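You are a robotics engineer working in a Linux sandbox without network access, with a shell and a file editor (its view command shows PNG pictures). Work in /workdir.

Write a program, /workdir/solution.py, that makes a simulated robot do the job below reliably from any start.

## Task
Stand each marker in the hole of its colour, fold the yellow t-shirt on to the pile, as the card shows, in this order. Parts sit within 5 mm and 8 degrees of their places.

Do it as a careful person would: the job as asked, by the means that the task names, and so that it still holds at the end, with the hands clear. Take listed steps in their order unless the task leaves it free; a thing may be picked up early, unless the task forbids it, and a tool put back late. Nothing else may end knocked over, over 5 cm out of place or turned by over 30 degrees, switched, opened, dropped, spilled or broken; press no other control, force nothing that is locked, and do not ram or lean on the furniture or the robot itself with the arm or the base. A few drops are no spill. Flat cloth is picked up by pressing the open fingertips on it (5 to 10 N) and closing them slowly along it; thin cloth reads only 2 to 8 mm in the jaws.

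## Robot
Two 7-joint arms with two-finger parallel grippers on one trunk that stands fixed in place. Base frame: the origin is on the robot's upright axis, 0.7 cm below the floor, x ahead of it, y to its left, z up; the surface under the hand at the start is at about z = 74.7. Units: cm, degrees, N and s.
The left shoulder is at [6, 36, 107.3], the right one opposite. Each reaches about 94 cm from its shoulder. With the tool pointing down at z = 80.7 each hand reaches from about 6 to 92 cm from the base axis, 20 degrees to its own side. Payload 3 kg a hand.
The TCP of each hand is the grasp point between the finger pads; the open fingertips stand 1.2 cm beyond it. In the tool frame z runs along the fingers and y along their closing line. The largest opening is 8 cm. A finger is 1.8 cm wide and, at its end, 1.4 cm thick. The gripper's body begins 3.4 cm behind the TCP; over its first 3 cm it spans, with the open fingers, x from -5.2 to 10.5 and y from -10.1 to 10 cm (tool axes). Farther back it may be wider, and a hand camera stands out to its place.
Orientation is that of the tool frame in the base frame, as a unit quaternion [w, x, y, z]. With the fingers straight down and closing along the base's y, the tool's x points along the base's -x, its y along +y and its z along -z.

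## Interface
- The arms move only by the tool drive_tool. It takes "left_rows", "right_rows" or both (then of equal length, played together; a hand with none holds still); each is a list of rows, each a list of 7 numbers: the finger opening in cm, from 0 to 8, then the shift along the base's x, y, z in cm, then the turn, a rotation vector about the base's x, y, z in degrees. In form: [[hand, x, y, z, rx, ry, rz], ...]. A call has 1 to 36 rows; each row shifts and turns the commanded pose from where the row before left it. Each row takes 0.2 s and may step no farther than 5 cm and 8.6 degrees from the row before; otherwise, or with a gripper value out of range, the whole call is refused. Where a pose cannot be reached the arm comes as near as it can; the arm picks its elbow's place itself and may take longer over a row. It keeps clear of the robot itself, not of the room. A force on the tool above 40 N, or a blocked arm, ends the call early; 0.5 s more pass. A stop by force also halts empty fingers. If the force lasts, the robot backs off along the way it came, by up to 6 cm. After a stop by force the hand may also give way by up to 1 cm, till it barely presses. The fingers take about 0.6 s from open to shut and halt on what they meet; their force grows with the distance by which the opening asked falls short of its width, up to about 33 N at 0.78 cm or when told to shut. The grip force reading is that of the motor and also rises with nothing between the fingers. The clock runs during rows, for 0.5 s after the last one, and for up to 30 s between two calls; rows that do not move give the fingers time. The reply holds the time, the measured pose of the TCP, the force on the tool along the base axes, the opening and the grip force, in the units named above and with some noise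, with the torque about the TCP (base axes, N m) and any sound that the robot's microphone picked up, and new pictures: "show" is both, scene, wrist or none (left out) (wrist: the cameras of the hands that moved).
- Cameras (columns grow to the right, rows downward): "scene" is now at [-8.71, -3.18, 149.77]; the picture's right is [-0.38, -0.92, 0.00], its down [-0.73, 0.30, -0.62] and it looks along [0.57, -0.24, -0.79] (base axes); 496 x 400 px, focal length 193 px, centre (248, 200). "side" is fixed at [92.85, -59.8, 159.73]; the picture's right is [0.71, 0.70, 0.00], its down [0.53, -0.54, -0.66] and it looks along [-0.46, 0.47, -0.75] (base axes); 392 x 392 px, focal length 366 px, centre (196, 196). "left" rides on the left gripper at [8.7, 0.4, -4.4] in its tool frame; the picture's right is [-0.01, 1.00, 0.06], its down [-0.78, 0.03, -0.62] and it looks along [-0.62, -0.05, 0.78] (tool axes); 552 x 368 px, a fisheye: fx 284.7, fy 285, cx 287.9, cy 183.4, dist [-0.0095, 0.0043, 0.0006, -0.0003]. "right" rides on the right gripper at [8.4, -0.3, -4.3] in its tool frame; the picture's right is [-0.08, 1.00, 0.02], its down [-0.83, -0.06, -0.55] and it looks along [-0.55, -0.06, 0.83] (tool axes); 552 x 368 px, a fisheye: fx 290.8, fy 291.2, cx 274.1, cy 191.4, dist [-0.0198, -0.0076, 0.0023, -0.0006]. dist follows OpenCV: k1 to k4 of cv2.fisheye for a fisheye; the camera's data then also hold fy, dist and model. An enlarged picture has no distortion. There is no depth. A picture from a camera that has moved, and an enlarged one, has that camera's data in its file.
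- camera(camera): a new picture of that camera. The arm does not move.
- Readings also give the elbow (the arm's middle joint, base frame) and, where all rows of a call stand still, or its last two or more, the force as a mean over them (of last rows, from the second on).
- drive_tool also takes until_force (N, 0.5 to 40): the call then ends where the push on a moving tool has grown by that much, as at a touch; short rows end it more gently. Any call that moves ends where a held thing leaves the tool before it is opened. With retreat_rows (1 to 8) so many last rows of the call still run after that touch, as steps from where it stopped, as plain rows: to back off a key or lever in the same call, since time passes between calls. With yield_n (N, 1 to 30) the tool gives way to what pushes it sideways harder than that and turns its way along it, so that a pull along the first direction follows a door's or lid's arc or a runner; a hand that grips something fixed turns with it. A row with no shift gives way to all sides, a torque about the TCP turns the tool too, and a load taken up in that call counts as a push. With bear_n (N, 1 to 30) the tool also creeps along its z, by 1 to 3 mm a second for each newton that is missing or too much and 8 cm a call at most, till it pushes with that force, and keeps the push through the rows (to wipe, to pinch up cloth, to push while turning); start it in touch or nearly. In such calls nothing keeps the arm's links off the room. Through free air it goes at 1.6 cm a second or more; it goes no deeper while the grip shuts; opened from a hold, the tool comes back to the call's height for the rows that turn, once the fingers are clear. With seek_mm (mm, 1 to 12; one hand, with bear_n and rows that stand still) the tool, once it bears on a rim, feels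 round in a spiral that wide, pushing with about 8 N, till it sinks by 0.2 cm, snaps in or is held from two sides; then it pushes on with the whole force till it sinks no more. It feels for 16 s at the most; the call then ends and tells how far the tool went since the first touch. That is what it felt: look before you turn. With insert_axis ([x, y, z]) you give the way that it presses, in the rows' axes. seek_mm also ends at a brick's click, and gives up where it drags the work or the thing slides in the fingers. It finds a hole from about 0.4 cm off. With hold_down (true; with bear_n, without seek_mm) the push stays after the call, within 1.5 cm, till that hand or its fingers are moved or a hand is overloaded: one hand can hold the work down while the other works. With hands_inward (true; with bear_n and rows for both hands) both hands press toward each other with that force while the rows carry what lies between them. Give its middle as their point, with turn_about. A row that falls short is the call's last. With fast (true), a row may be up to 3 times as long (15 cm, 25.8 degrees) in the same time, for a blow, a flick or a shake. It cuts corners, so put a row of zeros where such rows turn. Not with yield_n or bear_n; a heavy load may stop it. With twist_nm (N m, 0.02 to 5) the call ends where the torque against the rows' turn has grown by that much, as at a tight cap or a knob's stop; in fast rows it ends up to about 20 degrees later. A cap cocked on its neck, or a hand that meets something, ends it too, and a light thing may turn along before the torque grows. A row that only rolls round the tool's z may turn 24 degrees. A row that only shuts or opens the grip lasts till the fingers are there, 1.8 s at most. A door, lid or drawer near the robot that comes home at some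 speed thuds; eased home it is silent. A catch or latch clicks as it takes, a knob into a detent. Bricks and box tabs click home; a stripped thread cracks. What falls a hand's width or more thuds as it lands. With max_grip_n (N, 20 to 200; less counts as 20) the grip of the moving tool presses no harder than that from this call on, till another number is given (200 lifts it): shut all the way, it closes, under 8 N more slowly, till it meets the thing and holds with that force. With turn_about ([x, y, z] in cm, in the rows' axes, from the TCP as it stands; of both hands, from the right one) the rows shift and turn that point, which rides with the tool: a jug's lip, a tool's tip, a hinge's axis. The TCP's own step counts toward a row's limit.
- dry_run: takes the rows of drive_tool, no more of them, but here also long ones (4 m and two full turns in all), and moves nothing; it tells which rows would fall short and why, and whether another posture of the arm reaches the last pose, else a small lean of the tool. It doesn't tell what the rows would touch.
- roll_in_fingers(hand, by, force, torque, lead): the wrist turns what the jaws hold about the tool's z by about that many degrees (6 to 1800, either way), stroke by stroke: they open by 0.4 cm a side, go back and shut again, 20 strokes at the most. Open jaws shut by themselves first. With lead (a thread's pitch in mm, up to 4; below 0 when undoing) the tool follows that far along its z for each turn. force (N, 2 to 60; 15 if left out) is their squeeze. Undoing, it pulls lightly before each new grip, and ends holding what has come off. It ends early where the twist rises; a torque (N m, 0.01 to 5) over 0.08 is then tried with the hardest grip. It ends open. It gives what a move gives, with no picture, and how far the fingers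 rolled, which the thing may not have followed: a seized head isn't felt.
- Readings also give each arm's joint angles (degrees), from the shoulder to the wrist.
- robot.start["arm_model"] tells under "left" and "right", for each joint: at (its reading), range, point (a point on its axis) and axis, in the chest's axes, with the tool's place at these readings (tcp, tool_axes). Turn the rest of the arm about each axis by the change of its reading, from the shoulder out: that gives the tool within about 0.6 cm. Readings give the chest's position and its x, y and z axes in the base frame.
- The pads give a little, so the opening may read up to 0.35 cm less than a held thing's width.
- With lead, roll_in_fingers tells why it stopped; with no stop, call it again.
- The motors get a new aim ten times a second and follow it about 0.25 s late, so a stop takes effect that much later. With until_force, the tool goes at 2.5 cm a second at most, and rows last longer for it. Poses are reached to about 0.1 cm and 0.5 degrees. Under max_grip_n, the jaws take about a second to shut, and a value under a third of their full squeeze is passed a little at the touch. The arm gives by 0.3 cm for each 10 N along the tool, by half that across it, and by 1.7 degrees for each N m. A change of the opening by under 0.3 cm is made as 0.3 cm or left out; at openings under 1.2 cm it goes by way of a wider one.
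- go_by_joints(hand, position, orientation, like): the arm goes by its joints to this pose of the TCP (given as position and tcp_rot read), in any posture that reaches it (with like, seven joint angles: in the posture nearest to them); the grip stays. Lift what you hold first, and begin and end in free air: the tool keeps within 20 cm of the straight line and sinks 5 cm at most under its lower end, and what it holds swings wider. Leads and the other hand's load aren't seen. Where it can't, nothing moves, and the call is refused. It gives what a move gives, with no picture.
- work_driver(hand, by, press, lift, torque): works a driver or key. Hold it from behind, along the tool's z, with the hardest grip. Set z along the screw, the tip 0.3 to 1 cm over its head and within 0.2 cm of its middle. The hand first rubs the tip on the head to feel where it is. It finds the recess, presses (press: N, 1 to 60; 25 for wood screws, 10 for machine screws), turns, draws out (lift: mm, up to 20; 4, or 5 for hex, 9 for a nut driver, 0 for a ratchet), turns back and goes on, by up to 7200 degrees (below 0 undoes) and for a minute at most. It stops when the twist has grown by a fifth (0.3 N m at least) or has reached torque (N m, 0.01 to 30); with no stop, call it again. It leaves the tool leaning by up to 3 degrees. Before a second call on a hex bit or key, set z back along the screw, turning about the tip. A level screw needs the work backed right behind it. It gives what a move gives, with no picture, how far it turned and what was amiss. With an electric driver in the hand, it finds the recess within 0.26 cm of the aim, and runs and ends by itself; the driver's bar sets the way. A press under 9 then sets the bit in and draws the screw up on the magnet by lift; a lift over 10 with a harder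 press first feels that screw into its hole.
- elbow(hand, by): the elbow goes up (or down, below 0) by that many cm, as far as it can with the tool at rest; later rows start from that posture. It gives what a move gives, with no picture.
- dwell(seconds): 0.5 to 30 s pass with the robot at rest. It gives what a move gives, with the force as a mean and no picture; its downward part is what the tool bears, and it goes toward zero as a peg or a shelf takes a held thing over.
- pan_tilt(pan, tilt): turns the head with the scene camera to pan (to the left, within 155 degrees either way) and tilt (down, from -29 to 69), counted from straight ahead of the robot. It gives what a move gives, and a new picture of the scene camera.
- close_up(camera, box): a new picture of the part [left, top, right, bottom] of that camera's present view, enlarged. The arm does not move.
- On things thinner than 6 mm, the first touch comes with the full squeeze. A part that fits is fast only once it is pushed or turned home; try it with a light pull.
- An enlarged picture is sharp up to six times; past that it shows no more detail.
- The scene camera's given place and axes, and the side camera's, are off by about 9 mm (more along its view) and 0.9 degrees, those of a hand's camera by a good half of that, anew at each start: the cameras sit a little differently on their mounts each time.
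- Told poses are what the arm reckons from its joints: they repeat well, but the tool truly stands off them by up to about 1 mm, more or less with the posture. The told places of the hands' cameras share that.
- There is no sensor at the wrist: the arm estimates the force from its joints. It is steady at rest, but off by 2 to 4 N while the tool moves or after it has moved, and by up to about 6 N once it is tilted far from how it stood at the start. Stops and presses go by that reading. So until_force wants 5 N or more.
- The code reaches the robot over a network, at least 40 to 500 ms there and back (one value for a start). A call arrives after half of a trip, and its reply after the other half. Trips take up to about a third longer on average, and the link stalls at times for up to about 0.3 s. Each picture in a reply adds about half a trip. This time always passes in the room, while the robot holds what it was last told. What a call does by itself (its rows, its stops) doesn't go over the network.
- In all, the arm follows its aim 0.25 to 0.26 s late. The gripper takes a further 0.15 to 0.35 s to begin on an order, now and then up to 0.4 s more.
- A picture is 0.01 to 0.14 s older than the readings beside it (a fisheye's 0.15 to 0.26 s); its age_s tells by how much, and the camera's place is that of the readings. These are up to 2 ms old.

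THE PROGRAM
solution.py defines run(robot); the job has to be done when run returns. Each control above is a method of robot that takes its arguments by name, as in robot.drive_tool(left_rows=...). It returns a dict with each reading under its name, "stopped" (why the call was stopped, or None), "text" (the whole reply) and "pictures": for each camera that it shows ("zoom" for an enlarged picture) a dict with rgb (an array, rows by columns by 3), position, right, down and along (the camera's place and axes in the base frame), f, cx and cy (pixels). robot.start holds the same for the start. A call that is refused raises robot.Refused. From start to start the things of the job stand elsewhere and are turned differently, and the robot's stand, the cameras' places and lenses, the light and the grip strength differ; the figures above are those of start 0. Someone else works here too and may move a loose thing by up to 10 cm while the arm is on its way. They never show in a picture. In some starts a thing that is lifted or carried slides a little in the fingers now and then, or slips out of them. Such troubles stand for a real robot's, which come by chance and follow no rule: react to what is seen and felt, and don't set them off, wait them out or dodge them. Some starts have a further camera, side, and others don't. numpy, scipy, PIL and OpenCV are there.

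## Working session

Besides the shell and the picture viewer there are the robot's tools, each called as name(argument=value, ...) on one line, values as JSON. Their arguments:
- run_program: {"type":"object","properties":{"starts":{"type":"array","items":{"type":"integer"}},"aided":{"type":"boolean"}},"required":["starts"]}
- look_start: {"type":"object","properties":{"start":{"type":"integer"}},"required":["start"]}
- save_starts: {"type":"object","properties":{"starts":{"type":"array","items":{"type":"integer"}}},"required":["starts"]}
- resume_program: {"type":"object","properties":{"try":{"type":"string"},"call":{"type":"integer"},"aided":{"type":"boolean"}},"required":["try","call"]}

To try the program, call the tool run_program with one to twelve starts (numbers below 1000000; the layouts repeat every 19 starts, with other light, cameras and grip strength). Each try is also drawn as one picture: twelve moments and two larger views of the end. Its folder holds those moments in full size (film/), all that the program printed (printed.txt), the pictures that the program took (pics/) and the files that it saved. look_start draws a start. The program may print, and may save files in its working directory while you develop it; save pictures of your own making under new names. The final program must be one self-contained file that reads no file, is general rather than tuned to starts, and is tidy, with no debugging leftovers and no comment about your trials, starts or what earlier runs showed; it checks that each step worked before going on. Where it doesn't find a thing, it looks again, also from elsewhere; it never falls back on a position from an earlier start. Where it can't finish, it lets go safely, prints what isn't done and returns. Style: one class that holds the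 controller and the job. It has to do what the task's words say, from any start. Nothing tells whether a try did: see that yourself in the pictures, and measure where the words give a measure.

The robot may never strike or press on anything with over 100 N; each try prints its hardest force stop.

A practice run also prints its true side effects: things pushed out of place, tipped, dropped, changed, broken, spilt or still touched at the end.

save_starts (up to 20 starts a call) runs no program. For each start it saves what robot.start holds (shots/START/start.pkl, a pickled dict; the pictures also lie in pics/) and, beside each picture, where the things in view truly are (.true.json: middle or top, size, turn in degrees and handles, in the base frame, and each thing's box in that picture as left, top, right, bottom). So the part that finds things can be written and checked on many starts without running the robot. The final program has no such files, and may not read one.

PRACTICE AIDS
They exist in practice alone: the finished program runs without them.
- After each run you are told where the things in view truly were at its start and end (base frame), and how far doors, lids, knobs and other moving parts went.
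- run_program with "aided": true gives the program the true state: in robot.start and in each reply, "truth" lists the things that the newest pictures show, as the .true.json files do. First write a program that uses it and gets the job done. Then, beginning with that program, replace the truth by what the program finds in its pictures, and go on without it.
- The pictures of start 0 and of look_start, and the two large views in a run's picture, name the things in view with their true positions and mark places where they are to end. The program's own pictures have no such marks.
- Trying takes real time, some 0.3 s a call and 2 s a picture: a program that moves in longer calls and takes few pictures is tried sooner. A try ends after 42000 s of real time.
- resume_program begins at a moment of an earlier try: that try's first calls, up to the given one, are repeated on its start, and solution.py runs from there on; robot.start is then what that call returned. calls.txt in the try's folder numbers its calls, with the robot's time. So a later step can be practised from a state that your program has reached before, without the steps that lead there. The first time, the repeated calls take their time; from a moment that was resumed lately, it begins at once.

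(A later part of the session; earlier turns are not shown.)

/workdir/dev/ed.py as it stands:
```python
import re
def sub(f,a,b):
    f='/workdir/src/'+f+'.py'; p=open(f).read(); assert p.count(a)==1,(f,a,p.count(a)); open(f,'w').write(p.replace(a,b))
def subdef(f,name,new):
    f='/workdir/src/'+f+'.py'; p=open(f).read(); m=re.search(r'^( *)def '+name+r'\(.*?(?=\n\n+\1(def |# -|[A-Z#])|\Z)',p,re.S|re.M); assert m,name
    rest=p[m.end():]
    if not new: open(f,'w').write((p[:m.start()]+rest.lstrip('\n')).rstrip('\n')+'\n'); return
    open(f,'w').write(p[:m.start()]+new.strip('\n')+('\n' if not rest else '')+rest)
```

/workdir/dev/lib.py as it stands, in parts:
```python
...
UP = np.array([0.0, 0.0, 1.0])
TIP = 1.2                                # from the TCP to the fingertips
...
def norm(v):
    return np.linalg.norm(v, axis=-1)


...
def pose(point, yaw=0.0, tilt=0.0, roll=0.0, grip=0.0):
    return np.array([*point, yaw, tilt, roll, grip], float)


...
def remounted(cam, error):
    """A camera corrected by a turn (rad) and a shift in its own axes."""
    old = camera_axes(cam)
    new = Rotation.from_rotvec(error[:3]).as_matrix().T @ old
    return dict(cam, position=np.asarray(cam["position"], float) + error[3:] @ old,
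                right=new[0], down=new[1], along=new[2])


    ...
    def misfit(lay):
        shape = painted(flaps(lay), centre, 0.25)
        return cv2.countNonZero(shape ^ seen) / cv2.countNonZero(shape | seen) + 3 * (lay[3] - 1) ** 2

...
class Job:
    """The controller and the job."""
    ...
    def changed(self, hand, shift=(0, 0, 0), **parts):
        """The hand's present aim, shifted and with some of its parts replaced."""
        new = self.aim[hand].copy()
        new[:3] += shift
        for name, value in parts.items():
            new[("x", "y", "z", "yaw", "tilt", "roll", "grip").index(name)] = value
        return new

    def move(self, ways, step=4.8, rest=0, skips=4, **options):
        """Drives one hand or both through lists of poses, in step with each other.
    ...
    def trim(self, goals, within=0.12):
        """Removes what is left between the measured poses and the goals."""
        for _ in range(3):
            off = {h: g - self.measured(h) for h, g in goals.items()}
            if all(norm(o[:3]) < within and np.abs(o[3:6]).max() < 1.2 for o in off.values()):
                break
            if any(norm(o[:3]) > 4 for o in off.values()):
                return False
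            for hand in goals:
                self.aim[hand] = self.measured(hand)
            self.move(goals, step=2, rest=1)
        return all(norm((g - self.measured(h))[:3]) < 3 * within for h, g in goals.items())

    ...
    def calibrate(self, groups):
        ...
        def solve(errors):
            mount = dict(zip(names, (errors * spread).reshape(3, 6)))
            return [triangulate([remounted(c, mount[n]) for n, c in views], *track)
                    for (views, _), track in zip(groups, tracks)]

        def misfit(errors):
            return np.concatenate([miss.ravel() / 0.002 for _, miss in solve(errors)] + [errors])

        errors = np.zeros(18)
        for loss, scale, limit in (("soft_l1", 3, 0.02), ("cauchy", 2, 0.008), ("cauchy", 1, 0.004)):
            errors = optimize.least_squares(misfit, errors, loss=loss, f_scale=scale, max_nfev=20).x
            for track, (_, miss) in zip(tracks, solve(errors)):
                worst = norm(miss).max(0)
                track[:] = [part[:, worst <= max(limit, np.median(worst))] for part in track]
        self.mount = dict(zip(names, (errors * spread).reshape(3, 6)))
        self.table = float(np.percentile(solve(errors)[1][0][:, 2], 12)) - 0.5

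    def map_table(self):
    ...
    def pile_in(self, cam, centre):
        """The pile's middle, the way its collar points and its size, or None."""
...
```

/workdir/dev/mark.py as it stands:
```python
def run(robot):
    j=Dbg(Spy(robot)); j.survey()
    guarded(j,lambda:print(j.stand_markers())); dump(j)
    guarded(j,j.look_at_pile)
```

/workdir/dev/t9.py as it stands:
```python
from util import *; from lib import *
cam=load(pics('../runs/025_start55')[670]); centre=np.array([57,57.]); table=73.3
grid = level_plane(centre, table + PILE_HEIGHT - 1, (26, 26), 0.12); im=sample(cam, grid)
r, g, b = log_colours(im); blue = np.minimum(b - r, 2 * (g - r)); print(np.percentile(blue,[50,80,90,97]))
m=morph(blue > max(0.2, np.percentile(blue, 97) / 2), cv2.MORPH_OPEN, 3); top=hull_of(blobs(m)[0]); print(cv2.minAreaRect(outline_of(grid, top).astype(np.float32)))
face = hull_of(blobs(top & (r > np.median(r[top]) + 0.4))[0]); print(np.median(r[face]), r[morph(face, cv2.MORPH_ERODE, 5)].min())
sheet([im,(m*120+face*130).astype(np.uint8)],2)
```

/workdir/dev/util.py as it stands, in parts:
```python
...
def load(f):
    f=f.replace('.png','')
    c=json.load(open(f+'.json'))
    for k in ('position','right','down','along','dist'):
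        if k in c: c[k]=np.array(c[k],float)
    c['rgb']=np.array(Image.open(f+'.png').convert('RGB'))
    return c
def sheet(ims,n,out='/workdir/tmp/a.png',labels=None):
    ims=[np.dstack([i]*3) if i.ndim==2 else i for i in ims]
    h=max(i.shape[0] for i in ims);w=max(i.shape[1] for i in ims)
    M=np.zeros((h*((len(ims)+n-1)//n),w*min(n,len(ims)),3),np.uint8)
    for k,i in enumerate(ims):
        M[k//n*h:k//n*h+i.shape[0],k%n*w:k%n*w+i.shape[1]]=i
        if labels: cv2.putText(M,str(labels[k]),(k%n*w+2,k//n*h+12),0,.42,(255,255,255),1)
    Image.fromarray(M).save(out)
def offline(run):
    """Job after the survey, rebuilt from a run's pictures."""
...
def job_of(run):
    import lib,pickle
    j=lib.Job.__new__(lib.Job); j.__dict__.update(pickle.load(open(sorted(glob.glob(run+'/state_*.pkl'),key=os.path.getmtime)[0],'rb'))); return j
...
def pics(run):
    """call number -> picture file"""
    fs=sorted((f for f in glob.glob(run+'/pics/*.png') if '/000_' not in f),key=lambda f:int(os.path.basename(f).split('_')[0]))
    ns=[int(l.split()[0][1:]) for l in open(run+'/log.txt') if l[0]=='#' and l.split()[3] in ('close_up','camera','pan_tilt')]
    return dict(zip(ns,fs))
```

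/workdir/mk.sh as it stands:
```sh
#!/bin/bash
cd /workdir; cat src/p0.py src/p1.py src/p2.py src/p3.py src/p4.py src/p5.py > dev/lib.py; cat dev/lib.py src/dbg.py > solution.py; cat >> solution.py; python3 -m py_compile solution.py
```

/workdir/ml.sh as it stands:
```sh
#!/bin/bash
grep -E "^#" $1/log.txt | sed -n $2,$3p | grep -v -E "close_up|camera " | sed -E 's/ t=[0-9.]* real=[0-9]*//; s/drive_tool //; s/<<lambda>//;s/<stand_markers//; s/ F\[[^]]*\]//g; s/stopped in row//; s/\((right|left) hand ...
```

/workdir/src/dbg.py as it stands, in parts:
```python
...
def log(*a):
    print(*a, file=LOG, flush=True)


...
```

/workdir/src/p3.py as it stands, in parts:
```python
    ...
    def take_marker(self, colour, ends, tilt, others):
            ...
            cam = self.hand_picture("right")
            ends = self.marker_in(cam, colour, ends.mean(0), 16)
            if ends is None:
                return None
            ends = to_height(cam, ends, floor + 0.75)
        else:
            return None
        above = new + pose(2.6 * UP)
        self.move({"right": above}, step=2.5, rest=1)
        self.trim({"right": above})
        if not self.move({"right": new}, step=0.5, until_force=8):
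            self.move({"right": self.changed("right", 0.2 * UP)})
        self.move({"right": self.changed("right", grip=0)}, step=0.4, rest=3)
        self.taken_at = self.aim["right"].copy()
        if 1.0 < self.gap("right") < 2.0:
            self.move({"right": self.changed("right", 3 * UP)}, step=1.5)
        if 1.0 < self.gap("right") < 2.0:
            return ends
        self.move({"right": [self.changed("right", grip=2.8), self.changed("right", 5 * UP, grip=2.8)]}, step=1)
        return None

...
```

View /workdir/tmp/a.png

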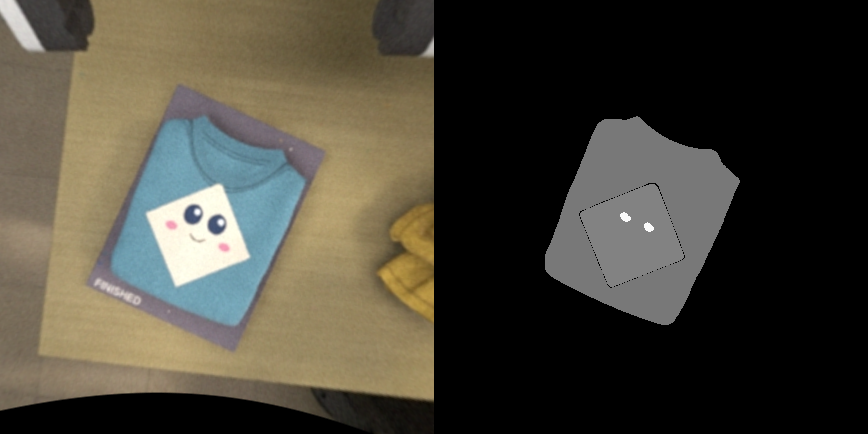

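```bash
cd /workdir/dev && grep -E "feel_table" ../runs/025_start55/log.txt | cut -c1-140; cat >> t9.py <<'E'
j=Job.__new__(Job); j.table=73.3
for n in (666,670,674):
  for c in ([57,57.],[54,55.5]): print(j.pile_in(load(pics('../runs/025_start55')[n]),np.array(c)))
E
python3 t9.py; tail -30 ../runs/025_start55/log.txt | grep -v "^#" | cut -c1-200
```

```text
#22 t=31.4 real=30 drive_tool travel<feel_table<survey r[49.73, -39.32, 75.98] F[-1.8, 0.2, 0.0] gap3.0 q[7, 24, -8, 146, 16, 11, -17] 
#23 t=34.5 real=32 drive_tool feel_table<survey<run r[49.71, -39.3, 74.47] F[-0.6, -0.6, -0.4] gap3.0 q[5, 27, -6, 145, 17, 9, -17] STOP sto
#24 t=36.5 real=33 drive_tool feel_table<survey<run r[49.72, -39.3, 74.47] F[-2.7, -0.7, 5.1] gap3.0 q[5, 27, -6, 145, 17, 9, -17] 
#25 t=39.8 real=36 drive_tool travel<park<feel_table r[29.98, -48.09, 119.79] F[-2.1, -0.3, -1.3] gap7.99 q[0, -57, -17, 144, -14, 92, -9] 
[-0.40576124 -0.08356524  0.29139185  0.43583982]
((56.8455696105957, 58.3375244140625), (18.727046966552734, 22.211715698242188), 66.03753662109375)
5.551149 4.2381444
namespace(middle=array([56.8720665 , 58.21482849]), angle=-23.19862365722662, length=22.295827865600586, width=18.687532424926758)
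namespace(middle=array([56.8736496 , 58.25404358]), angle=-23.62945556640625, length=22.296974182128906, width=18.710229873657227)
namespace(middle=array([56.84556961, 58.33752441]), angle=-23.96246337890625, length=22.211715698242188, width=18.727046966552734)
namespace(middle=array([56.85552216, 58.25621796]), angle=-23.198715209960938, length=22.311582565307617, width=18.671781539916992)
namespace(middle=array([56.87797546, 58.28964996]), angle=-23.62945556640625, length=22.269487380981445, width=18.65526008605957)
namespace(middle=array([56.87250137, 58.27191162]), angle=-23.428672790527344, length=22.25990104675293, width=18.655736923217773)
Traceback (most recent call last):
  File "solution.py", line 1621, in guarded
    try: f()
         ~^^
  File "solution.py", line 1486, in fold_shirt
    self.look_at_pile()
    ~~~~~~~~~~~~~~~~~^^
  File "solution.py", line 1609, in look_at_pile
    Job.look_at_pile(self); log("pile", self.pile, "middle", self.middle)
    ~~~~~~~~~~~~~~~~^^^^^^
  File "solution.py", line 1017, in look_at_pile
    raise RuntimeError("the pile is not to be seen")
RuntimeError: the pile is not to be seen
```

```bash
cd /workdir/dev && cat > t10.py <<'E'
from util import *; from lib import *; import lib
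np.set_printoptions(precision=2,suppress=True,linewidth=200)
j=offline('../runs/025_start55'); print(j.table,{k:v*[57,57,57,1,1,1] for k,v in j.mount.items()}, j.pile_spot)
j.table=73.27
print(j.pile_in(remounted(load(pics('../runs/025_start55')[670]),j.mount['left']),j.pile_spot))
E
python3 t10.py
```

```text
73.25937431859876 {'left': array([ -0.2 ,  -0.44,   0.18,   0.75,   1.95, -11.14]), 'right': array([ 0.12,  0.1 , -0.11, -0.2 ,  0.07, -0.08]), 'scene': array([ 0.13, -0.13, -1.25, -2.2 ,  0.11,  1.7 ])} [57.38 54.9 ]
None
```

```bash
cd /workdir/dev && cat > e5.py <<'E'
from ed import *
sub('p2','''        def misfit(errors):
            return np.concatenate([miss.ravel() / 0.002 for _, miss in solve(errors)] + [errors])

        errors = np.zeros(18)
        for loss, scale, limit in (("soft_l1", 3, 0.02), ("cauchy", 2, 0.008), ("cauchy", 1, 0.004)):
            errors = optimize.least_squares(misfit, errors, loss=loss, f_scale=scale, max_nfev=20).x
            for track, (_, miss) in zip(tracks, solve(errors)):
                worst = norm(miss).max(0)
                track[:] = [part[:, worst <= max(limit, np.median(worst))] for part in track]
        self.mount = dict(zip(names, (errors * spread).reshape(3, 6)))
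        self.table = float(np.percentile(solve(errors)[1][0][:, 2], 12)) - 0.5
''','''        def misfit(errors, weights):
            return np.concatenate([(miss * w[:, None]).ravel() / 0.003 for (_, miss), w in zip(solve(errors), weights)] + [errors])

        errors = np.zeros(18)
        for limit in (0.03, 0.015, 0.008, 0.005, 0.004, 0.004):
            weights = [np.exp(-(norm(miss).max(0) / limit) ** 2) for _, miss in solve(errors)]
            errors = optimize.least_squares(misfit, errors, args=(weights,), max_nfev=4).x
        self.mount = dict(zip(names, (errors * spread).reshape(3, 6)))
        points = solve(errors)[1][0][weights[1] >= min(0.3, np.median(weights[1]))]
        self.table = float(np.percentile(points[:, 2], 12)) - 0.5
''')
E
cat > t10.py <<'E'
from util import *; from lib import *; import lib,re
np.set_printoptions(precision=1,suppress=True,linewidth=200)
for r in sorted(glob.glob('../runs/025*')):
    j=offline(r); t=[l for l in open(r+'/log.txt') if ' feel_table<' in l][-1]; t=float(re.search(r', ([0-9.]+)\] F',t).group(1))-TIP
    print(r[-2:],round(j.table-t,2),*[v*[57,57,57,1,1,1] for k,v in j.mount.items()])
E
python3 t10.py > /tmp/old.txt; python3 e5.py; cd ..; ./mk.sh < dev/mark.py; cd dev; python3 t10.py > /tmp/new.txt; paste -d'\n' /tmp/old.txt /tmp/new.txt
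```

```text
38 0.17 [ 0.2  0.1 -0.1 -0.   0.4  0.8] [ 0.2  0.5  0.1 -0.1  0.5 -0.2] [-0.7 -0.1  0.1  0.1 -0.   0.1]
38 0.17 [ 0.1  0.1 -0.1 -0.1  0.3  0.8] [ 0.   0.4  0.1 -0.   0.4 -0.3] [-0.6 -0.1  0.1  0.1  0.2  0. ]
39 0.02 [-0.3 -0.4 -0.2 -0.5 -0.  -0.9] [-0.2  0.4  0.2  0.1 -0.1  0.3] [ 0.5  0.3  0.4 -0.6 -0.1 -0.5]
39 0.03 [-0.2 -0.4 -0.2 -0.4 -0.1 -0.5] [-0.1  0.4  0.1  0.2 -0.1  0.3] [ 0.4  0.2  0.4 -0.4 -0.3 -0.5]
40 0.02 [ 0.1  0.  -0.1  0.4 -0.1  0.6] [ 0.2  0.  -0.3 -0.5  0.1  0.1] [-0.4  0.1  0.3  0.1  0.1 -0.2]
40 0.02 [ 0.1  0.  -0.1  0.4 -0.1  0.5] [ 0.2 -0.1 -0.2 -0.5  0.1  0. ] [-0.3  0.1  0.2  0.1  0.2 -0.2]
41 0.03 [-0.1  0.1  0.1  0.2 -0.2  1.2] [ 0.2  0.5 -0.3  0.1  0.3 -0.9] [ 0.3  0.4  0.2  0.1  0.  -0.3]
41 0.0 [-0.1  0.1  0.   0.2 -0.1  0.7] [ 0.   0.4 -0.3  0.1  0.2 -0.7] [ 0.2  0.3  0.2  0.2 -0.1 -0.3]
42 0.02 [ 0.3 -0.4  0.   0.2 -0.5  0.8] [ 0.8  0.2  0.1  0.2 -0.2 -0.2] [-0.9  0.2 -0.2 -0.1  0.1  0.2]
42 0.02 [ 0.3 -0.3 -0.1  0.2 -0.5  0.6] [ 0.6  0.2  0.1  0.2 -0.3 -0.1] [-0.8  0.1 -0.2  0.   0.3  0.2]
43 0.07 [ 0.9  0.2  0.   0.8 -0.1 -0.5] [ 0.2  0.2 -0.8 -0.3 -0.1 -0.1] [-0.4  0.1  0.4 -0.2  0.1 -1.6]
43 0.08 [ 0.6  0.4  0.   0.7 -0.3 -0.3] [ 0.1  0.  -0.3 -0.2 -0.2  0.1] [-0.4 -0.2  0.4  0.2  0.1 -1.2]
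44 0.09 [ 0.2 -0.5  0.2  0.3 -0.1 -0. ] [ 0.2 -0.3 -0.6  0.1 -0.2 -0.1] [-0.   0.  -0.2 -0.2 -1.2  1. ]
44 0.08 [ 0.1 -0.3  0.   0.2 -0.1 -0.1] [ 0.2 -0.2 -0.5  0.1 -0.2 -0.2] [ 0.4  0.1 -0.2 -0.3 -0.4  0.9]
47 1.21 [ 0.4 -0.   0.   0.1  0.5 -0.6] [ 0.2 -0.1  0.   0.5  0.7 -0.1] [ 0.1  0.3 -0.3 -0.  -1.6 -0.5]
47 0.38 [ 0.1 -0.  -0.   0.1  0.3 -0.4] [-0.4  0.1 -0.2  0.4  0.3  0. ] [ 0.7  0.3 -0.3  0.  -0.5 -0.4]
48 0.07 [-0.5 -0.3  0.2 -0.1  0.3  0.1] [ 0.2  0.6 -0.8  0.1 -0.2  1.4] [-0.8  0.3  0.9 -0.   0.1  0.2]
48 0.1 [-0.5 -0.2  0.1 -0.1  0.3  0. ] [ 0.2  0.4 -0.3  0.1 -0.1  0.4] [-0.7  0.3  1.  -0.   0.4  0.1]
50 0.09 [0.1 0.1 0.2 0.3 0.3 0.6] [-0.5  0.4  0.   0.2 -0.3  0.2] [-0.3 -0.4  0.1 -0.2  0.1 -0.1]
50 0.1 [-0.   0.2  0.2  0.3  0.3  0.4] [-0.4  0.4  0.   0.2 -0.2  0.1] [-0.3 -0.5  0.1 -0.2  0.2 -0.2]
53 0.07 [-0.4 -0.1  0.3  0.3 -0.   0.4] [-0.1  0.4 -0.4  0.1  0.4  0.3] [ 0.1  0.4  0.1  0.2 -0.2  0.1]
53 0.07 [-0.3 -0.1  0.2  0.3  0.   0.2] [-0.2  0.3 -0.2  0.1  0.3  0.2] [ 0.1  0.4  0.2  0.2 -0.   0.1]
55 -0.01 [ -0.2  -0.4   0.2   0.7   1.9 -11.1] [ 0.1  0.1 -0.1 -0.2  0.1 -0.1] [ 0.1 -0.1 -1.2 -2.2  0.1  1.7]
55 -0.03 [-0.1 -0.4  0.1 -0.   0.3  0.1] [ 0.   0.1 -0.1 -0.2  0.  -0.2] [ 0.2 -1.1 -0.3 -0.6 -0.1  0.4]
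```

run_program(starts=[39,42,50,55,45,46,49,51,52,56])

```text
start 39: the program ran to its end; ended at 259 s after 135 calls; force stops 0; side effects: none; picture: runs/026_start39/film.png
truly, at the start (base frame, cm): fabric marker middle [43.0, -49.9, 75.1], turned 23.0 degrees; fabric marker middle [47.5, -49.5, 75.1], turned 10.0 degrees; fabric marker middle [37.3, -51.4, 75.1], turned 26.0 degrees; yellow t-shirt middle [49.2, -9.8, 76.8], its own corners (two of the hem, then the upper outer ends) [[42.9, -15.3, 73.9], [47.8, -16.2, 74.6], [52.6, -17.2, 73.8], [41.6, -9.6, 73.8]], the middle of its top edge [54.4, -10.2, 73.9], 18% lying open; folded t-shirt middle [46.8, 17.9, 77.3]; folding card middle [87.4, -11.8, 87.0], turned -93.0 degrees; folded t-shirt middle [46.9, 18.3, 75.3]; shirt board middle [46.5, 18.1, 74.0], turned -61.0 degrees; marker board middle [47.2, -50.6, 74.0], turned -84.0 degrees; marker stand middle [56.5, -49.7, 76.6], turned -84.0 degrees
truly, at the end (base frame, cm): fabric marker middle [56.1, -45.0, 81.4], turned -9.0 degrees; fabric marker middle [56.6, -49.7, 81.4], turned -9.0 degrees; fabric marker middle [57.1, -54.5, 81.4], turned -9.0 degrees; yellow t-shirt middle [49.2, -9.8, 76.8], its own corners (two of the hem, then the upper outer ends) [[42.9, -15.3, 73.9], [47.8, -16.2, 74.6], [52.6, -17.2, 73.8], [41.6, -9.6, 73.8]], the middle of its top edge [54.4, -10.2, 73.9], 18% lying open; folded t-shirt middle [46.8, 17.9, 77.3]; folded t-shirt middle [46.9, 18.3, 75.3]; shirt board middle [46.5, 18.1, 74.0], turned -61.0 degrees
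[]

start 42: the program ran to its end; ended at 238 s after 126 calls; force stops 1, the hardest at 40 N; side effects: none; picture: runs/026_start42/film.png
truly, at the start (base frame, cm): fabric marker middle [40.5, -39.8, 75.3], turned 140.0 degrees; fabric marker middle [45.9, -40.7, 75.3], turned -45.0 degrees; fabric marker middle [35.7, -38.4, 75.3], turned -23.0 degrees; yellow t-shirt middle [42.4, -0.4, 76.9], its own corners (two of the hem, then the upper outer ends) [[33.9, -0.6, 74.9], [39.2, -4.7, 74.1], [51.3, -8.7, 74.1], [35.7, 1.5, 74.1]], the middle of its top edge [48.1, -0.7, 74.7], 20% lying open; marker stand middle [53.6, -41.6, 76.6], turned -96.0 degrees; marker board middle [44.9, -40.6, 74.3], turned -96.0 degrees; tea towel middle [57.0, -82.3, 75.7], its own corners [[45.0, -85.4, 74.1], [54.2, -81.4, 74.1], [64.1, -89.3, 74.1], [55.3, -71.8, 74.1]], 24% lying open; folding card middle [88.3, -5.4, 87.3], turned -89.0 degrees
truly, at the end (base frame, cm): fabric marker middle [54.2, -37.5, 80.8], turned -37.0 degrees; fabric marker middle [53.7, -41.5, 80.8], turned -5.0 degrees; fabric marker middle [53.2, -45.7, 80.8], turned -22.0 degrees; yellow t-shirt middle [42.4, -0.4, 76.9], its own corners (two of the hem, then the upper outer ends) [[33.9, -0.6, 74.9], [39.2, -4.7, 74.1], [51.3, -8.7, 74.1], [35.7, 1.5, 74.1]], the middle of its top edge [48.1, -0.7, 74.7], 20% lying open; folded t-shirt middle [60.4, 35.1, 77.6]; folded t-shirt middle [60.8, 35.3, 75.6]; shirt board middle [60.3, 35.5, 74.3], turned -107.0 degrees
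[]

start 50: the program ran to its end; ended at 234 s after 120 calls; force stops 0; side effects: none; picture: runs/026_start50/film.png
truly, at the start (base frame, cm): fabric marker middle [51.1, -47.6, 75.1], turned -178.0 degrees; fabric marker middle [55.5, -46.5, 75.1], turned -176.0 degrees; fabric marker middle [47.4, -50.3, 75.1], turned 177.0 degrees; yellow t-shirt middle [44.9, -10.2, 77.4], its own corners (two of the hem, then the upper outer ends) [[37.8, -13.0, 74.0], [44.4, -14.9, 74.0], [54.9, -10.4, 74.1], [34.9, -10.0, 73.9]], the middle of its top edge [42.0, -11.2, 74.1], 18% lying open; marker board middle [55.4, -46.9, 74.1], turned -69.0 degrees; folded t-shirt middle [58.4, 20.8, 77.4]
truly, at the end (base frame, cm): fabric marker middle [62.5, -39.2, 81.5], turned -9.0 degrees; fabric marker middle [64.1, -43.6, 81.5], turned -24.0 degrees; fabric marker middle [65.9, -47.9, 81.5], turned -39.0 degrees; yellow t-shirt middle [44.9, -10.2, 77.4], its own corners (two of the hem, then the upper outer ends) [[37.8, -13.0, 74.0], [44.4, -14.9, 74.0], [54.9, -10.4, 74.1], [34.9, -10.0, 73.9]], the middle of its top edge [42.0, -11.2, 74.1], 18% lying open; folded t-shirt middle [58.4, 20.8, 77.4]; folded t-shirt middle [58.6, 21.2, 75.4]; shirt board middle [58.1, 21.1, 74.1], turned -78.0 degrees
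[]

start 55: the program ran to its end; ended at 207 s after 114 calls; force stops 0; side effects: none; picture: runs/026_start55/film.png
truly, at the start (base frame, cm): fabric marker middle [48.6, -16.5, 74.6], turned -164.0 degrees; fabric marker middle [53.7, -14.5, 74.6], turned 14.0 degrees; fabric marker middle [43.9, -14.2, 74.6], turned 5.0 degrees; yellow t-shirt middle [53.7, 23.9, 76.4], its own corners (two of the hem, then the upper outer ends) [[61.6, 23.6, 73.4], [54.4, 23.4, 73.4], [49.9, 34.2, 73.4], [58.3, 15.7, 73.4]], the middle of its top edge [45.6, 27.1, 73.8], 20% lying open; marker stand middle [61.5, -16.3, 76.0], turned -95.0 degrees; marker board middle [52.4, -15.6, 73.6], turned -95.0 degrees; tea towel middle [64.2, -58.1, 75.0], its own corners [[52.2, -61.0, 73.4], [61.5, -57.1, 73.4], [71.3, -65.1, 73.4], [62.7, -47.6, 73.4]], 24% lying open; folded t-shirt middle [57.2, 57.5, 76.8]
truly, at the end (base frame, cm): fabric marker middle [62.0, -11.8, 80.7], turned -20.0 degrees; fabric marker middle [61.5, -16.4, 80.7], turned -19.0 degrees; fabric marker middle [61.0, -20.9, 80.7], turned -20.0 degrees; yellow t-shirt middle [53.7, 23.9, 76.4], its own corners (two of the hem, then the upper outer ends) [[61.6, 23.6, 73.4], [54.4, 23.4, 73.4], [49.9, 34.2, 73.4], [58.3, 15.7, 73.4]], the middle of its top edge [45.6, 27.1, 73.8], 20% lying open; folded t-shirt middle [57.2, 57.5, 76.8]; folded t-shirt middle [57.6, 57.7, 74.8]; shirt board middle [57.1, 58.0, 73.6], turned -114.0 degrees
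[]

start 45: the program ran to its end; ended at 311 s after 182 calls; force stops 10, the hardest at 76 N; side effects: marker stand tipped; picture: runs/026_start45/film.png
truly, at the start (base frame, cm): fabric marker middle [49.2, -30.8, 75.8], turned -165.0 degrees; fabric marker middle [54.1, -30.8, 75.8], turned 19.0 degrees; fabric marker middle [44.1, -32.2, 75.8], turned 23.0 degrees; yellow t-shirt middle [48.2, 5.6, 77.3], its own corners (two of the hem, then the upper outer ends) [[51.8, 7.5, 74.6], [44.4, 8.2, 74.6], [37.7, 5.0, 74.6], [50.6, -2.3, 74.6]], the middle of its top edge [39.8, 2.6, 75.6], 22% lying open; marker board middle [52.7, -31.7, 74.8], turned -84.0 degrees; folding card middle [90.0, 5.4, 87.7], turned -84.0 degrees; marker stand middle [61.9, -30.6, 77.3], turned -84.0 degrees
truly, at the end (base frame, cm): fabric marker middle [49.4, -30.8, 75.8], turned -165.0 degrees; fabric marker middle [56.1, -30.3, 75.8], turned 16.0 degrees; fabric marker middle [44.2, -32.2, 75.8], turned 23.0 degrees; yellow t-shirt middle [48.2, 5.6, 77.3], its own corners (two of the hem, then the upper outer ends) [[51.8, 7.5, 74.6], [44.4, 8.2, 74.6], [37.7, 5.0, 74.6], [50.6, -2.3, 74.6]], the middle of its top edge [39.8, 2.6, 75.6], 22% lying open; folded t-shirt middle [42.6, 42.9, 78.0]; folded t-shirt middle [42.7, 43.3, 76.0]; shirt board middle [42.2, 43.1, 74.8], turned -67.0 degrees
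['the red marker does not stand in its hole', 'the blue marker does not stand in its hole', 'the green marker does not stand in its hole']

start 46: the program ran to its end; ended at 294 s after 130 calls; force stops 0; side effects: none; picture: runs/026_start46/film.png
truly, at the start (base frame, cm): fabric marker middle [50.5, -44.1, 76.1], turned -179.0 degrees; fabric marker middle [55.4, -44.7, 76.1], turned 20.0 degrees; fabric marker middle [43.8, -46.3, 76.1], turned 21.0 degrees; yellow t-shirt middle [45.2, -5.7, 78.0], its own corners (two of the hem, then the upper outer ends) [[50.2, -1.9, 75.0], [46.0, -4.6, 75.0], [36.0, -10.5, 74.9], [54.4, -7.8, 74.9]], the middle of its top edge [43.7, -14.0, 75.1], 21% lying open; marker board middle [53.6, -43.7, 75.1], turned -78.0 degrees
truly, at the end (base frame, cm): fabric marker middle [62.2, -37.1, 82.4], turned -4.0 degrees; fabric marker middle [63.1, -41.6, 82.4], turned -14.0 degrees; fabric marker middle [64.0, -46.3, 82.4], turned -23.0 degrees; yellow t-shirt middle [45.2, -5.7, 78.0], its own corners (two of the hem, then the upper outer ends) [[50.2, -1.9, 75.0], [46.0, -4.6, 75.0], [36.0, -10.5, 74.9], [54.4, -7.8, 74.9]], the middle of its top edge [43.7, -14.0, 75.1], 21% lying open; folded t-shirt middle [50.9, 30.7, 78.4]; folded t-shirt middle [51.2, 31.0, 76.4]; shirt board middle [50.6, 31.0, 75.1], turned -89.0 degrees
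[]

start 49: the program ran to its end; ended at 249 s after 129 calls; force stops 0; side effects: none; picture: runs/026_start49/film.png
truly, at the start (base frame, cm): fabric marker middle [37.8, -52.3, 75.8], turned -35.0 degrees; fabric marker middle [44.9, -52.6, 75.8], turned 171.0 degrees; fabric marker middle [33.6, -52.0, 75.8], turned -26.0 degrees; yellow t-shirt middle [45.4, -14.8, 77.6], its own corners (two of the hem, then the upper outer ends) [[41.3, -20.0, 75.6], [39.7, -19.7, 74.7], [47.7, -23.7, 74.6], [37.8, -7.4, 74.6]], the middle of its top edge [51.9, -16.8, 75.0], 19% lying open; marker board middle [43.0, -53.4, 74.8], turned -98.0 degrees; marker stand middle [51.9, -54.5, 77.1], turned -98.0 degrees; folded t-shirt middle [57.1, 19.0, 78.1]; folded t-shirt middle [57.4, 19.2, 76.1]; shirt board middle [56.9, 19.5, 74.8], turned -111.0 degrees; folding card middle [86.1, -17.4, 87.8], turned -86.0 degrees
truly, at the end (base frame, cm): fabric marker middle [52.8, -50.4, 81.5], turned -23.0 degrees; fabric marker middle [52.2, -54.6, 81.5], turned -23.0 degrees; fabric marker middle [51.6, -58.9, 81.5], turned -22.0 degrees; yellow t-shirt middle [45.4, -14.8, 77.6], its own corners (two of the hem, then the upper outer ends) [[41.3, -20.0, 75.6], [39.7, -19.7, 74.7], [47.7, -23.7, 74.6], [37.8, -7.4, 74.6]], the middle of its top edge [51.9, -16.8, 75.0], 19% lying open; folded t-shirt middle [57.1, 19.0, 78.1]; folded t-shirt middle [57.4, 19.2, 76.1]; shirt board middle [56.9, 19.5, 74.8], turned -111.0 degrees
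[]

start 51: the program ran to its end; ended at 215 s after 117 calls; force stops 0; side effects: none; picture: runs/026_start51/film.png
truly, at the start (base frame, cm): fabric marker middle [43.6, -36.4, 74.6], turned -7.0 degrees; fabric marker middle [49.8, -38.3, 74.6], turned 167.0 degrees; fabric marker middle [39.1, -37.2, 74.6], turned -22.0 degrees; yellow t-shirt middle [44.5, 3.3, 76.5], its own corners (two of the hem, then the upper outer ends) [[36.7, 2.2, 73.4], [43.8, 3.6, 73.4], [50.1, -6.2, 73.4], [38.5, 10.5, 73.4]], the middle of its top edge [53.0, 1.6, 73.8], 20% lying open; folding card middle [89.4, -2.7, 86.5], turned -97.0 degrees; marker board middle [48.9, -36.9, 73.6], turned -95.0 degrees; marker stand middle [58.0, -37.6, 75.9], turned -95.0 degrees
truly, at the end (base frame, cm): fabric marker middle [58.4, -33.5, 80.2], turned -16.0 degrees; fabric marker middle [58.1, -37.7, 80.2], turned -18.0 degrees; fabric marker middle [57.8, -41.8, 80.2], turned -27.0 degrees; yellow t-shirt middle [44.5, 3.3, 76.5], its own corners (two of the hem, then the upper outer ends) [[36.7, 2.2, 73.4], [43.8, 3.6, 73.4], [50.1, -6.2, 73.4], [38.5, 10.5, 73.4]], the middle of its top edge [53.0, 1.6, 73.8], 20% lying open; folded t-shirt middle [51.9, 38.5, 76.9]; folded t-shirt middle [52.0, 38.9, 74.9]; shirt board middle [51.5, 38.7, 73.6], turned -64.0 degrees
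[]

start 52: the program ran to its end; ended at 205 s after 115 calls; force stops 0; side effects: none; picture: runs/026_start52/film.png
truly, at the start (base frame, cm): fabric marker middle [45.3, -37.0, 76.1], turned -179.0 degrees; fabric marker middle [49.8, -36.5, 76.1], turned 6.0 degrees; fabric marker middle [40.8, -37.8, 76.1], turned 179.0 degrees; yellow t-shirt middle [41.4, 2.9, 77.5], its own corners (two of the hem, then the upper outer ends) [[36.9, -0.1, 74.8], [38.4, 3.1, 77.6], [49.1, -1.4, 74.8], [37.8, 11.5, 74.8]], the middle of its top edge [52.1, 3.6, 75.9], 21% lying open; marker board middle [49.7, -36.7, 75.0], turned -92.0 degrees; marker stand middle [59.0, -37.0, 77.5], turned -92.0 degrees
truly, at the end (base frame, cm): fabric marker middle [59.3, -32.5, 82.3], turned -17.0 degrees; fabric marker middle [59.0, -37.1, 82.3], turned -17.0 degrees; fabric marker middle [58.8, -41.8, 82.3], turned -32.0 degrees; yellow t-shirt middle [41.4, 2.9, 77.5], its own corners (two of the hem, then the upper outer ends) [[36.9, -0.1, 74.8], [38.4, 3.1, 77.6], [49.1, -1.4, 74.8], [37.8, 11.5, 74.8]], the middle of its top edge [52.1, 3.6, 75.9], 21% lying open; folded t-shirt middle [39.9, 34.9, 78.2]; folded t-shirt middle [40.3, 35.2, 76.2]; shirt board middle [39.7, 35.3, 75.0], turned -98.0 degrees
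[]

start 56: the program ran to its end; ended at 234 s after 117 calls; force stops 0; side effects: none; picture: runs/026_start56/film.png
truly, at the start (base frame, cm): fabric marker middle [43.8, -33.4, 75.2], turned 12.0 degrees; fabric marker middle [47.7, -32.0, 75.2], turned 17.0 degrees; fabric marker middle [37.4, -33.1, 75.2], turned 3.0 degrees; yellow t-shirt middle [45.6, 7.0, 77.1], its own corners (two of the hem, then the upper outer ends) [[53.6, 6.3, 74.0], [43.0, 6.4, 76.2], [38.0, 12.4, 74.4], [50.9, -1.8, 74.0]], the middle of its top edge [37.2, 9.6, 74.1], 20% lying open; marker stand middle [55.9, -32.1, 76.6], turned -84.0 degrees; marker board middle [46.7, -33.1, 74.2], turned -84.0 degrees; tea towel middle [62.1, -75.0, 75.6], its own corners [[50.4, -78.7, 74.0], [59.4, -74.2, 74.0], [69.7, -81.5, 74.0], [59.9, -64.6, 74.0]], 24% lying open
truly, at the end (base frame, cm): fabric marker middle [55.4, -27.5, 81.4], turned 6.0 degrees; fabric marker middle [55.9, -32.1, 81.4], turned -9.0 degrees; fabric marker middle [56.4, -36.7, 81.4], turned 23.0 degrees; yellow t-shirt middle [45.6, 7.0, 77.1], its own corners (two of the hem, then the upper outer ends) [[53.6, 6.3, 74.0], [43.0, 6.4, 76.2], [38.0, 12.4, 74.4], [50.9, -1.8, 74.0]], the middle of its top edge [37.2, 9.6, 74.1], 20% lying open; folded t-shirt middle [58.7, 39.1, 77.5]; folded t-shirt middle [59.1, 39.4, 75.5]; shirt board middle [58.6, 39.5, 74.2], turned -106.0 degrees
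[]
```

```bash
cd /workdir && ./ml.sh runs/026_start45 20 46; grep -B2 -A1 "limit\|above" runs/026_start42/log.txt | grep -B2 -A1 STOP | cut -c1-220 | head; cd dev; cat > t11.py <<'E'
from util import *; from lib import *
np.set_printoptions(precision=1,suppress=True,linewidth=200)
r='../runs/026_start45'; j=job_of(r); print(j.holes,j.board_spot,j.table); P=pics(r); k=sorted(P); print(k[:22])
sheet([load(P[n])['rgb'] for n in k[14:18]],4)
E
python3 t11.py
```

```text
#20 travel<park<survey l[29.95,47.87,120.01] gap7.99 r[29.89,-47.99,120.01] gap7.99 
#22 travel<feel_table<survey r[53.36,-55.54,77.27] gap3.0 
#23 feel_table<survey<run r[53.39,-55.54,75.73] gap3.0 STOP  13  changed by as much as was asked; the commanded pose now lies on the row's line,as far along as 
#24 feel_table<survey<run r[53.39,-55.55,75.72] gap3.0 
#25 travel<park<feel_table r[29.97,-47.98,119.75] gap7.99 
#29 travel<take_marker<shift_marker r[54.92,-32.71,85.37] gap7.99 
#31 take_marker<shift_marker r[54.28,-30.71,80.31] gap2.55 
#32 trim<take_marker<shift_marker r[54.43,-30.78,79.98] gap2.66 STOP  2  passed its limit at 48 N (the readings are from after the stop); the commanded pose is now the me
#33 trim<take_marker<shift_marker r[54.12,-30.99,79.39] gap2.66 
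#34 trim<take_marker<shift_marker r[54.22,-31.01,79.02] gap2.66 
#35 take_marker<shift_marker r[54.26,-30.96,77.17] gap2.66 STOP  6  changed by as much as was asked; the commanded pose now lies on the row's line,as far along as t
#36 take_marker<shift_marker r[54.24,-30.96,77.29] gap2.66 
#37 take_marker<shift_marker r[54.36,-30.92,77.78] gap0.3 STOP  4  passed its limit at 45 N (the readings are from after the stop); the commanded pose is now the me
#38 take_marker<shift_marker r[54.22,-30.97,82.28] gap2.77 
#39 travel<park<look_at_markers r[29.77,-48.08,119.52] gap7.99 
#42 travel<take_marker<shift_marker r[54.9,-32.75,85.12] gap7.99 
#44 take_marker<shift_marker r[54.27,-31.11,78.69] gap2.55 
#45 trim<take_marker<shift_marker r[54.43,-30.94,79.1] gap2.55 
#46 take_marker<shift_marker r[54.42,-31.02,77.12] gap2.55 STOP  6  changed by as much as was asked; the commanded pose now lies on the row's line,as far along as t
#44 t=76.8 real=68 camera hand_picture<hand_picture<take_marker 
#45 t=78.6 real=69 drive_tool take_marker<shift_marker<stand_markers r[40.87, -39.51, 78.09] F[-0.2, -1.6, 0.9] gap2.64 q[20, 14, -17, 161, 34, 7, -80] 
#46 t=80.6 real=70 drive_tool take_marker<shift_marker<stand_markers r[40.91, -39.46, 75.9] F[1.0, -1.6, 1.0] gap2.64 q[13, 19, -8, 158, 43, 4, -88] STOP stopped in row 6 (right hand): the force on the tool passed its li
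   TEXT right joints allow a turn about the tool's z of: [230.0, -200.0] | stops so far: 1, the hardest at 40 N | stopped in row 6 (right hand): the force on the tool passed its limit at 40 N (the readings are from after
{'red': array([ 57.1, -25.9,  79.4]), 'green': array([ 58.5, -34.9,  79.4]), 'blue': array([ 58. , -30.4,  79.4])} [ 53.6 -33.4] 74.52
[2, 3, 4, 6, 7, 9, 10, 12, 13, 15, 16, 18, 19, 21, 26, 27, 28, 30, 40, 41, 43, 51]
```

View /workdir/tmp/a.png

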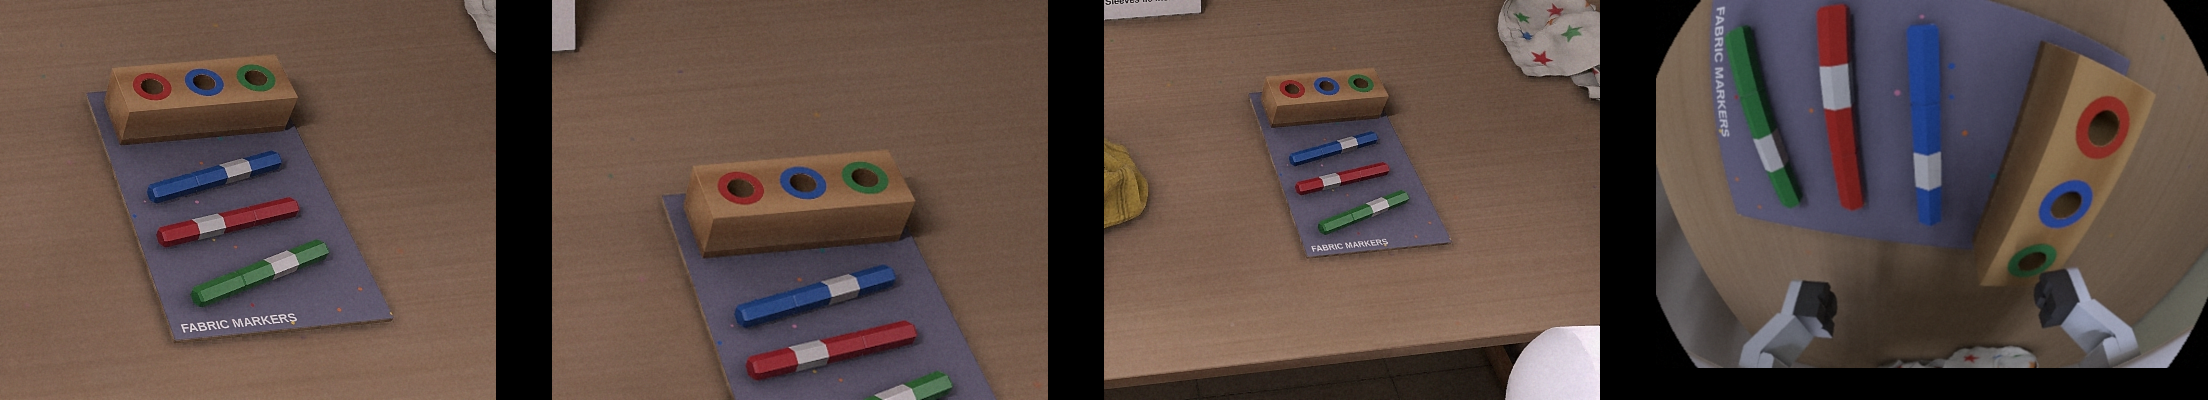

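```bash
cd /workdir/dev && cat > e6.py <<'E'
from ed import *
sub('p3','''        self.move({"right": above}, step=2.5, rest=1)
        self.trim({"right": above})
        if not self.move({"right": new}, step=0.5, until_force=8):
            self.move({"right": self.changed("right", 0.2 * UP)})
''','''        self.move({"right": self.changed("right", grip=new[6])}, rest=2)
        if self.move({"right": [new + pose(6 * UP), above]}, step=2.5, rest=1) and self.trim({"right": above}):
            if not self.move({"right": new}, step=0.4, until_force=8):
                self.move({"right": self.changed("right", 0.15 * UP)})
        if self.aim["right"][2] > new[2] + 0.65:
            return None
''')
sub('p2','''            self.move(goals, step=2, rest=1)
        return all(''','''            if not self.move(goals, step=2, rest=1):
                return False
        return all(''')
E
python3 e6.py; cd ..; cat vs.py; for s in 38 39 47; do ls runs/025_start$s/v*.png | xargs -n1 basename | tr '\n' ' '; echo; done
```

```text
import sys,glob
sys.path.insert(0,'/workdir/dev')
from util import *
# vs.py scale ncol pattern...
sc=float(sys.argv[1]); n=int(sys.argv[2]); fs=sys.argv[3:]
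def get(f):
    im=np.array(Image.open(f).convert('RGB'))
    if im.shape[0]==380 and 'top' not in f: c=im.shape[1]//2; im=im[45:345,c-150:c+150]
    elif im.shape[1]==380: im=cv2.resize(im,None,fx=300/380,fy=300/380,interpolation=cv2.INTER_AREA)
    return cv2.resize(im,None,fx=sc,fy=sc,interpolation=cv2.INTER_AREA if sc<1 else cv2.INTER_CUBIC)
sheet([get(f) for f in fs],n,labels=[f.split('/')[1].split('_',1)[1].replace('start','s')+' '+f.split('/')[-1][1:-4].replace('spread_','').replace('fold_','') for f in fs])
v119_spread_shirt.png v123_spread_by_far_ends.png v131_spread_shirt.png v136_hang.png v141_spread_by_hem.png v149_spread_shirt.png v153_edge_left.png v154_edge_right.png v157_fold_side.png v161_edge_left.png v162_edge_right.png v165_fold_side.png v173_fold_shirt.png v177_take_packet.png v186_top.png 
v1028_spread_shirt.png v1033_spread_by_far_ends.png v1037_spread_shirt.png v1041_spread_by_far_ends.png v1049_spread_shirt.png v1053_spread_by_far_ends.png v1057_spread_shirt.png v1061_spread_by_far_ends.png v1069_spread_shirt.png v1073_spread_by_far_ends.png v1081_spread_shirt.png v1085_spread_by_far_ends.png v1093_spread_shirt.png v1097_spread_by_far_ends.png v1105_spread_shirt.png v1109_spread_by_far_ends.png v1117_spread_shirt.png v1123_hang.png v1127_spread_shirt.png v1135_spread_shirt.png v1139_hang.png v1144_spread_shirt.png v1148_edge_left.png v1149_edge_right.png v1153_fold_side.png v1157_edge_left.png v1158_edge_right.png v1161_fold_side.png v1167_fold_shirt.png v1171_take_packet.png v1179_top.png 
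v114_spread_shirt.png v118_spread_by_far_ends.png v126_spread_shirt.png v130_hang.png v134_spread_by_hem.png v142_spread_shirt.png v146_edge_left.png v147_edge_right.png v149_edge_left.png v150_edge_right.png v154_fold_side.png v158_edge_left.png v159_edge_right.png v161_edge_left.png v162_edge_right.png v165_fold_side.png v171_fold_shirt.png v175_take_packet.png v184_top.png 
```

```bash
cd /workdir && f(){ s=$1; shift; for n in $*; do ls runs/025_start$s/v${n}_*; done; }; python3 vs.py 0.85 7 $(f 38 149 153 154 157 165 177 186) $(f 39 1144 1148 1149 1153 1161 1171 1179) $(f 47 142 146 147 154 165 175 184)
```

```text
(no output)
```

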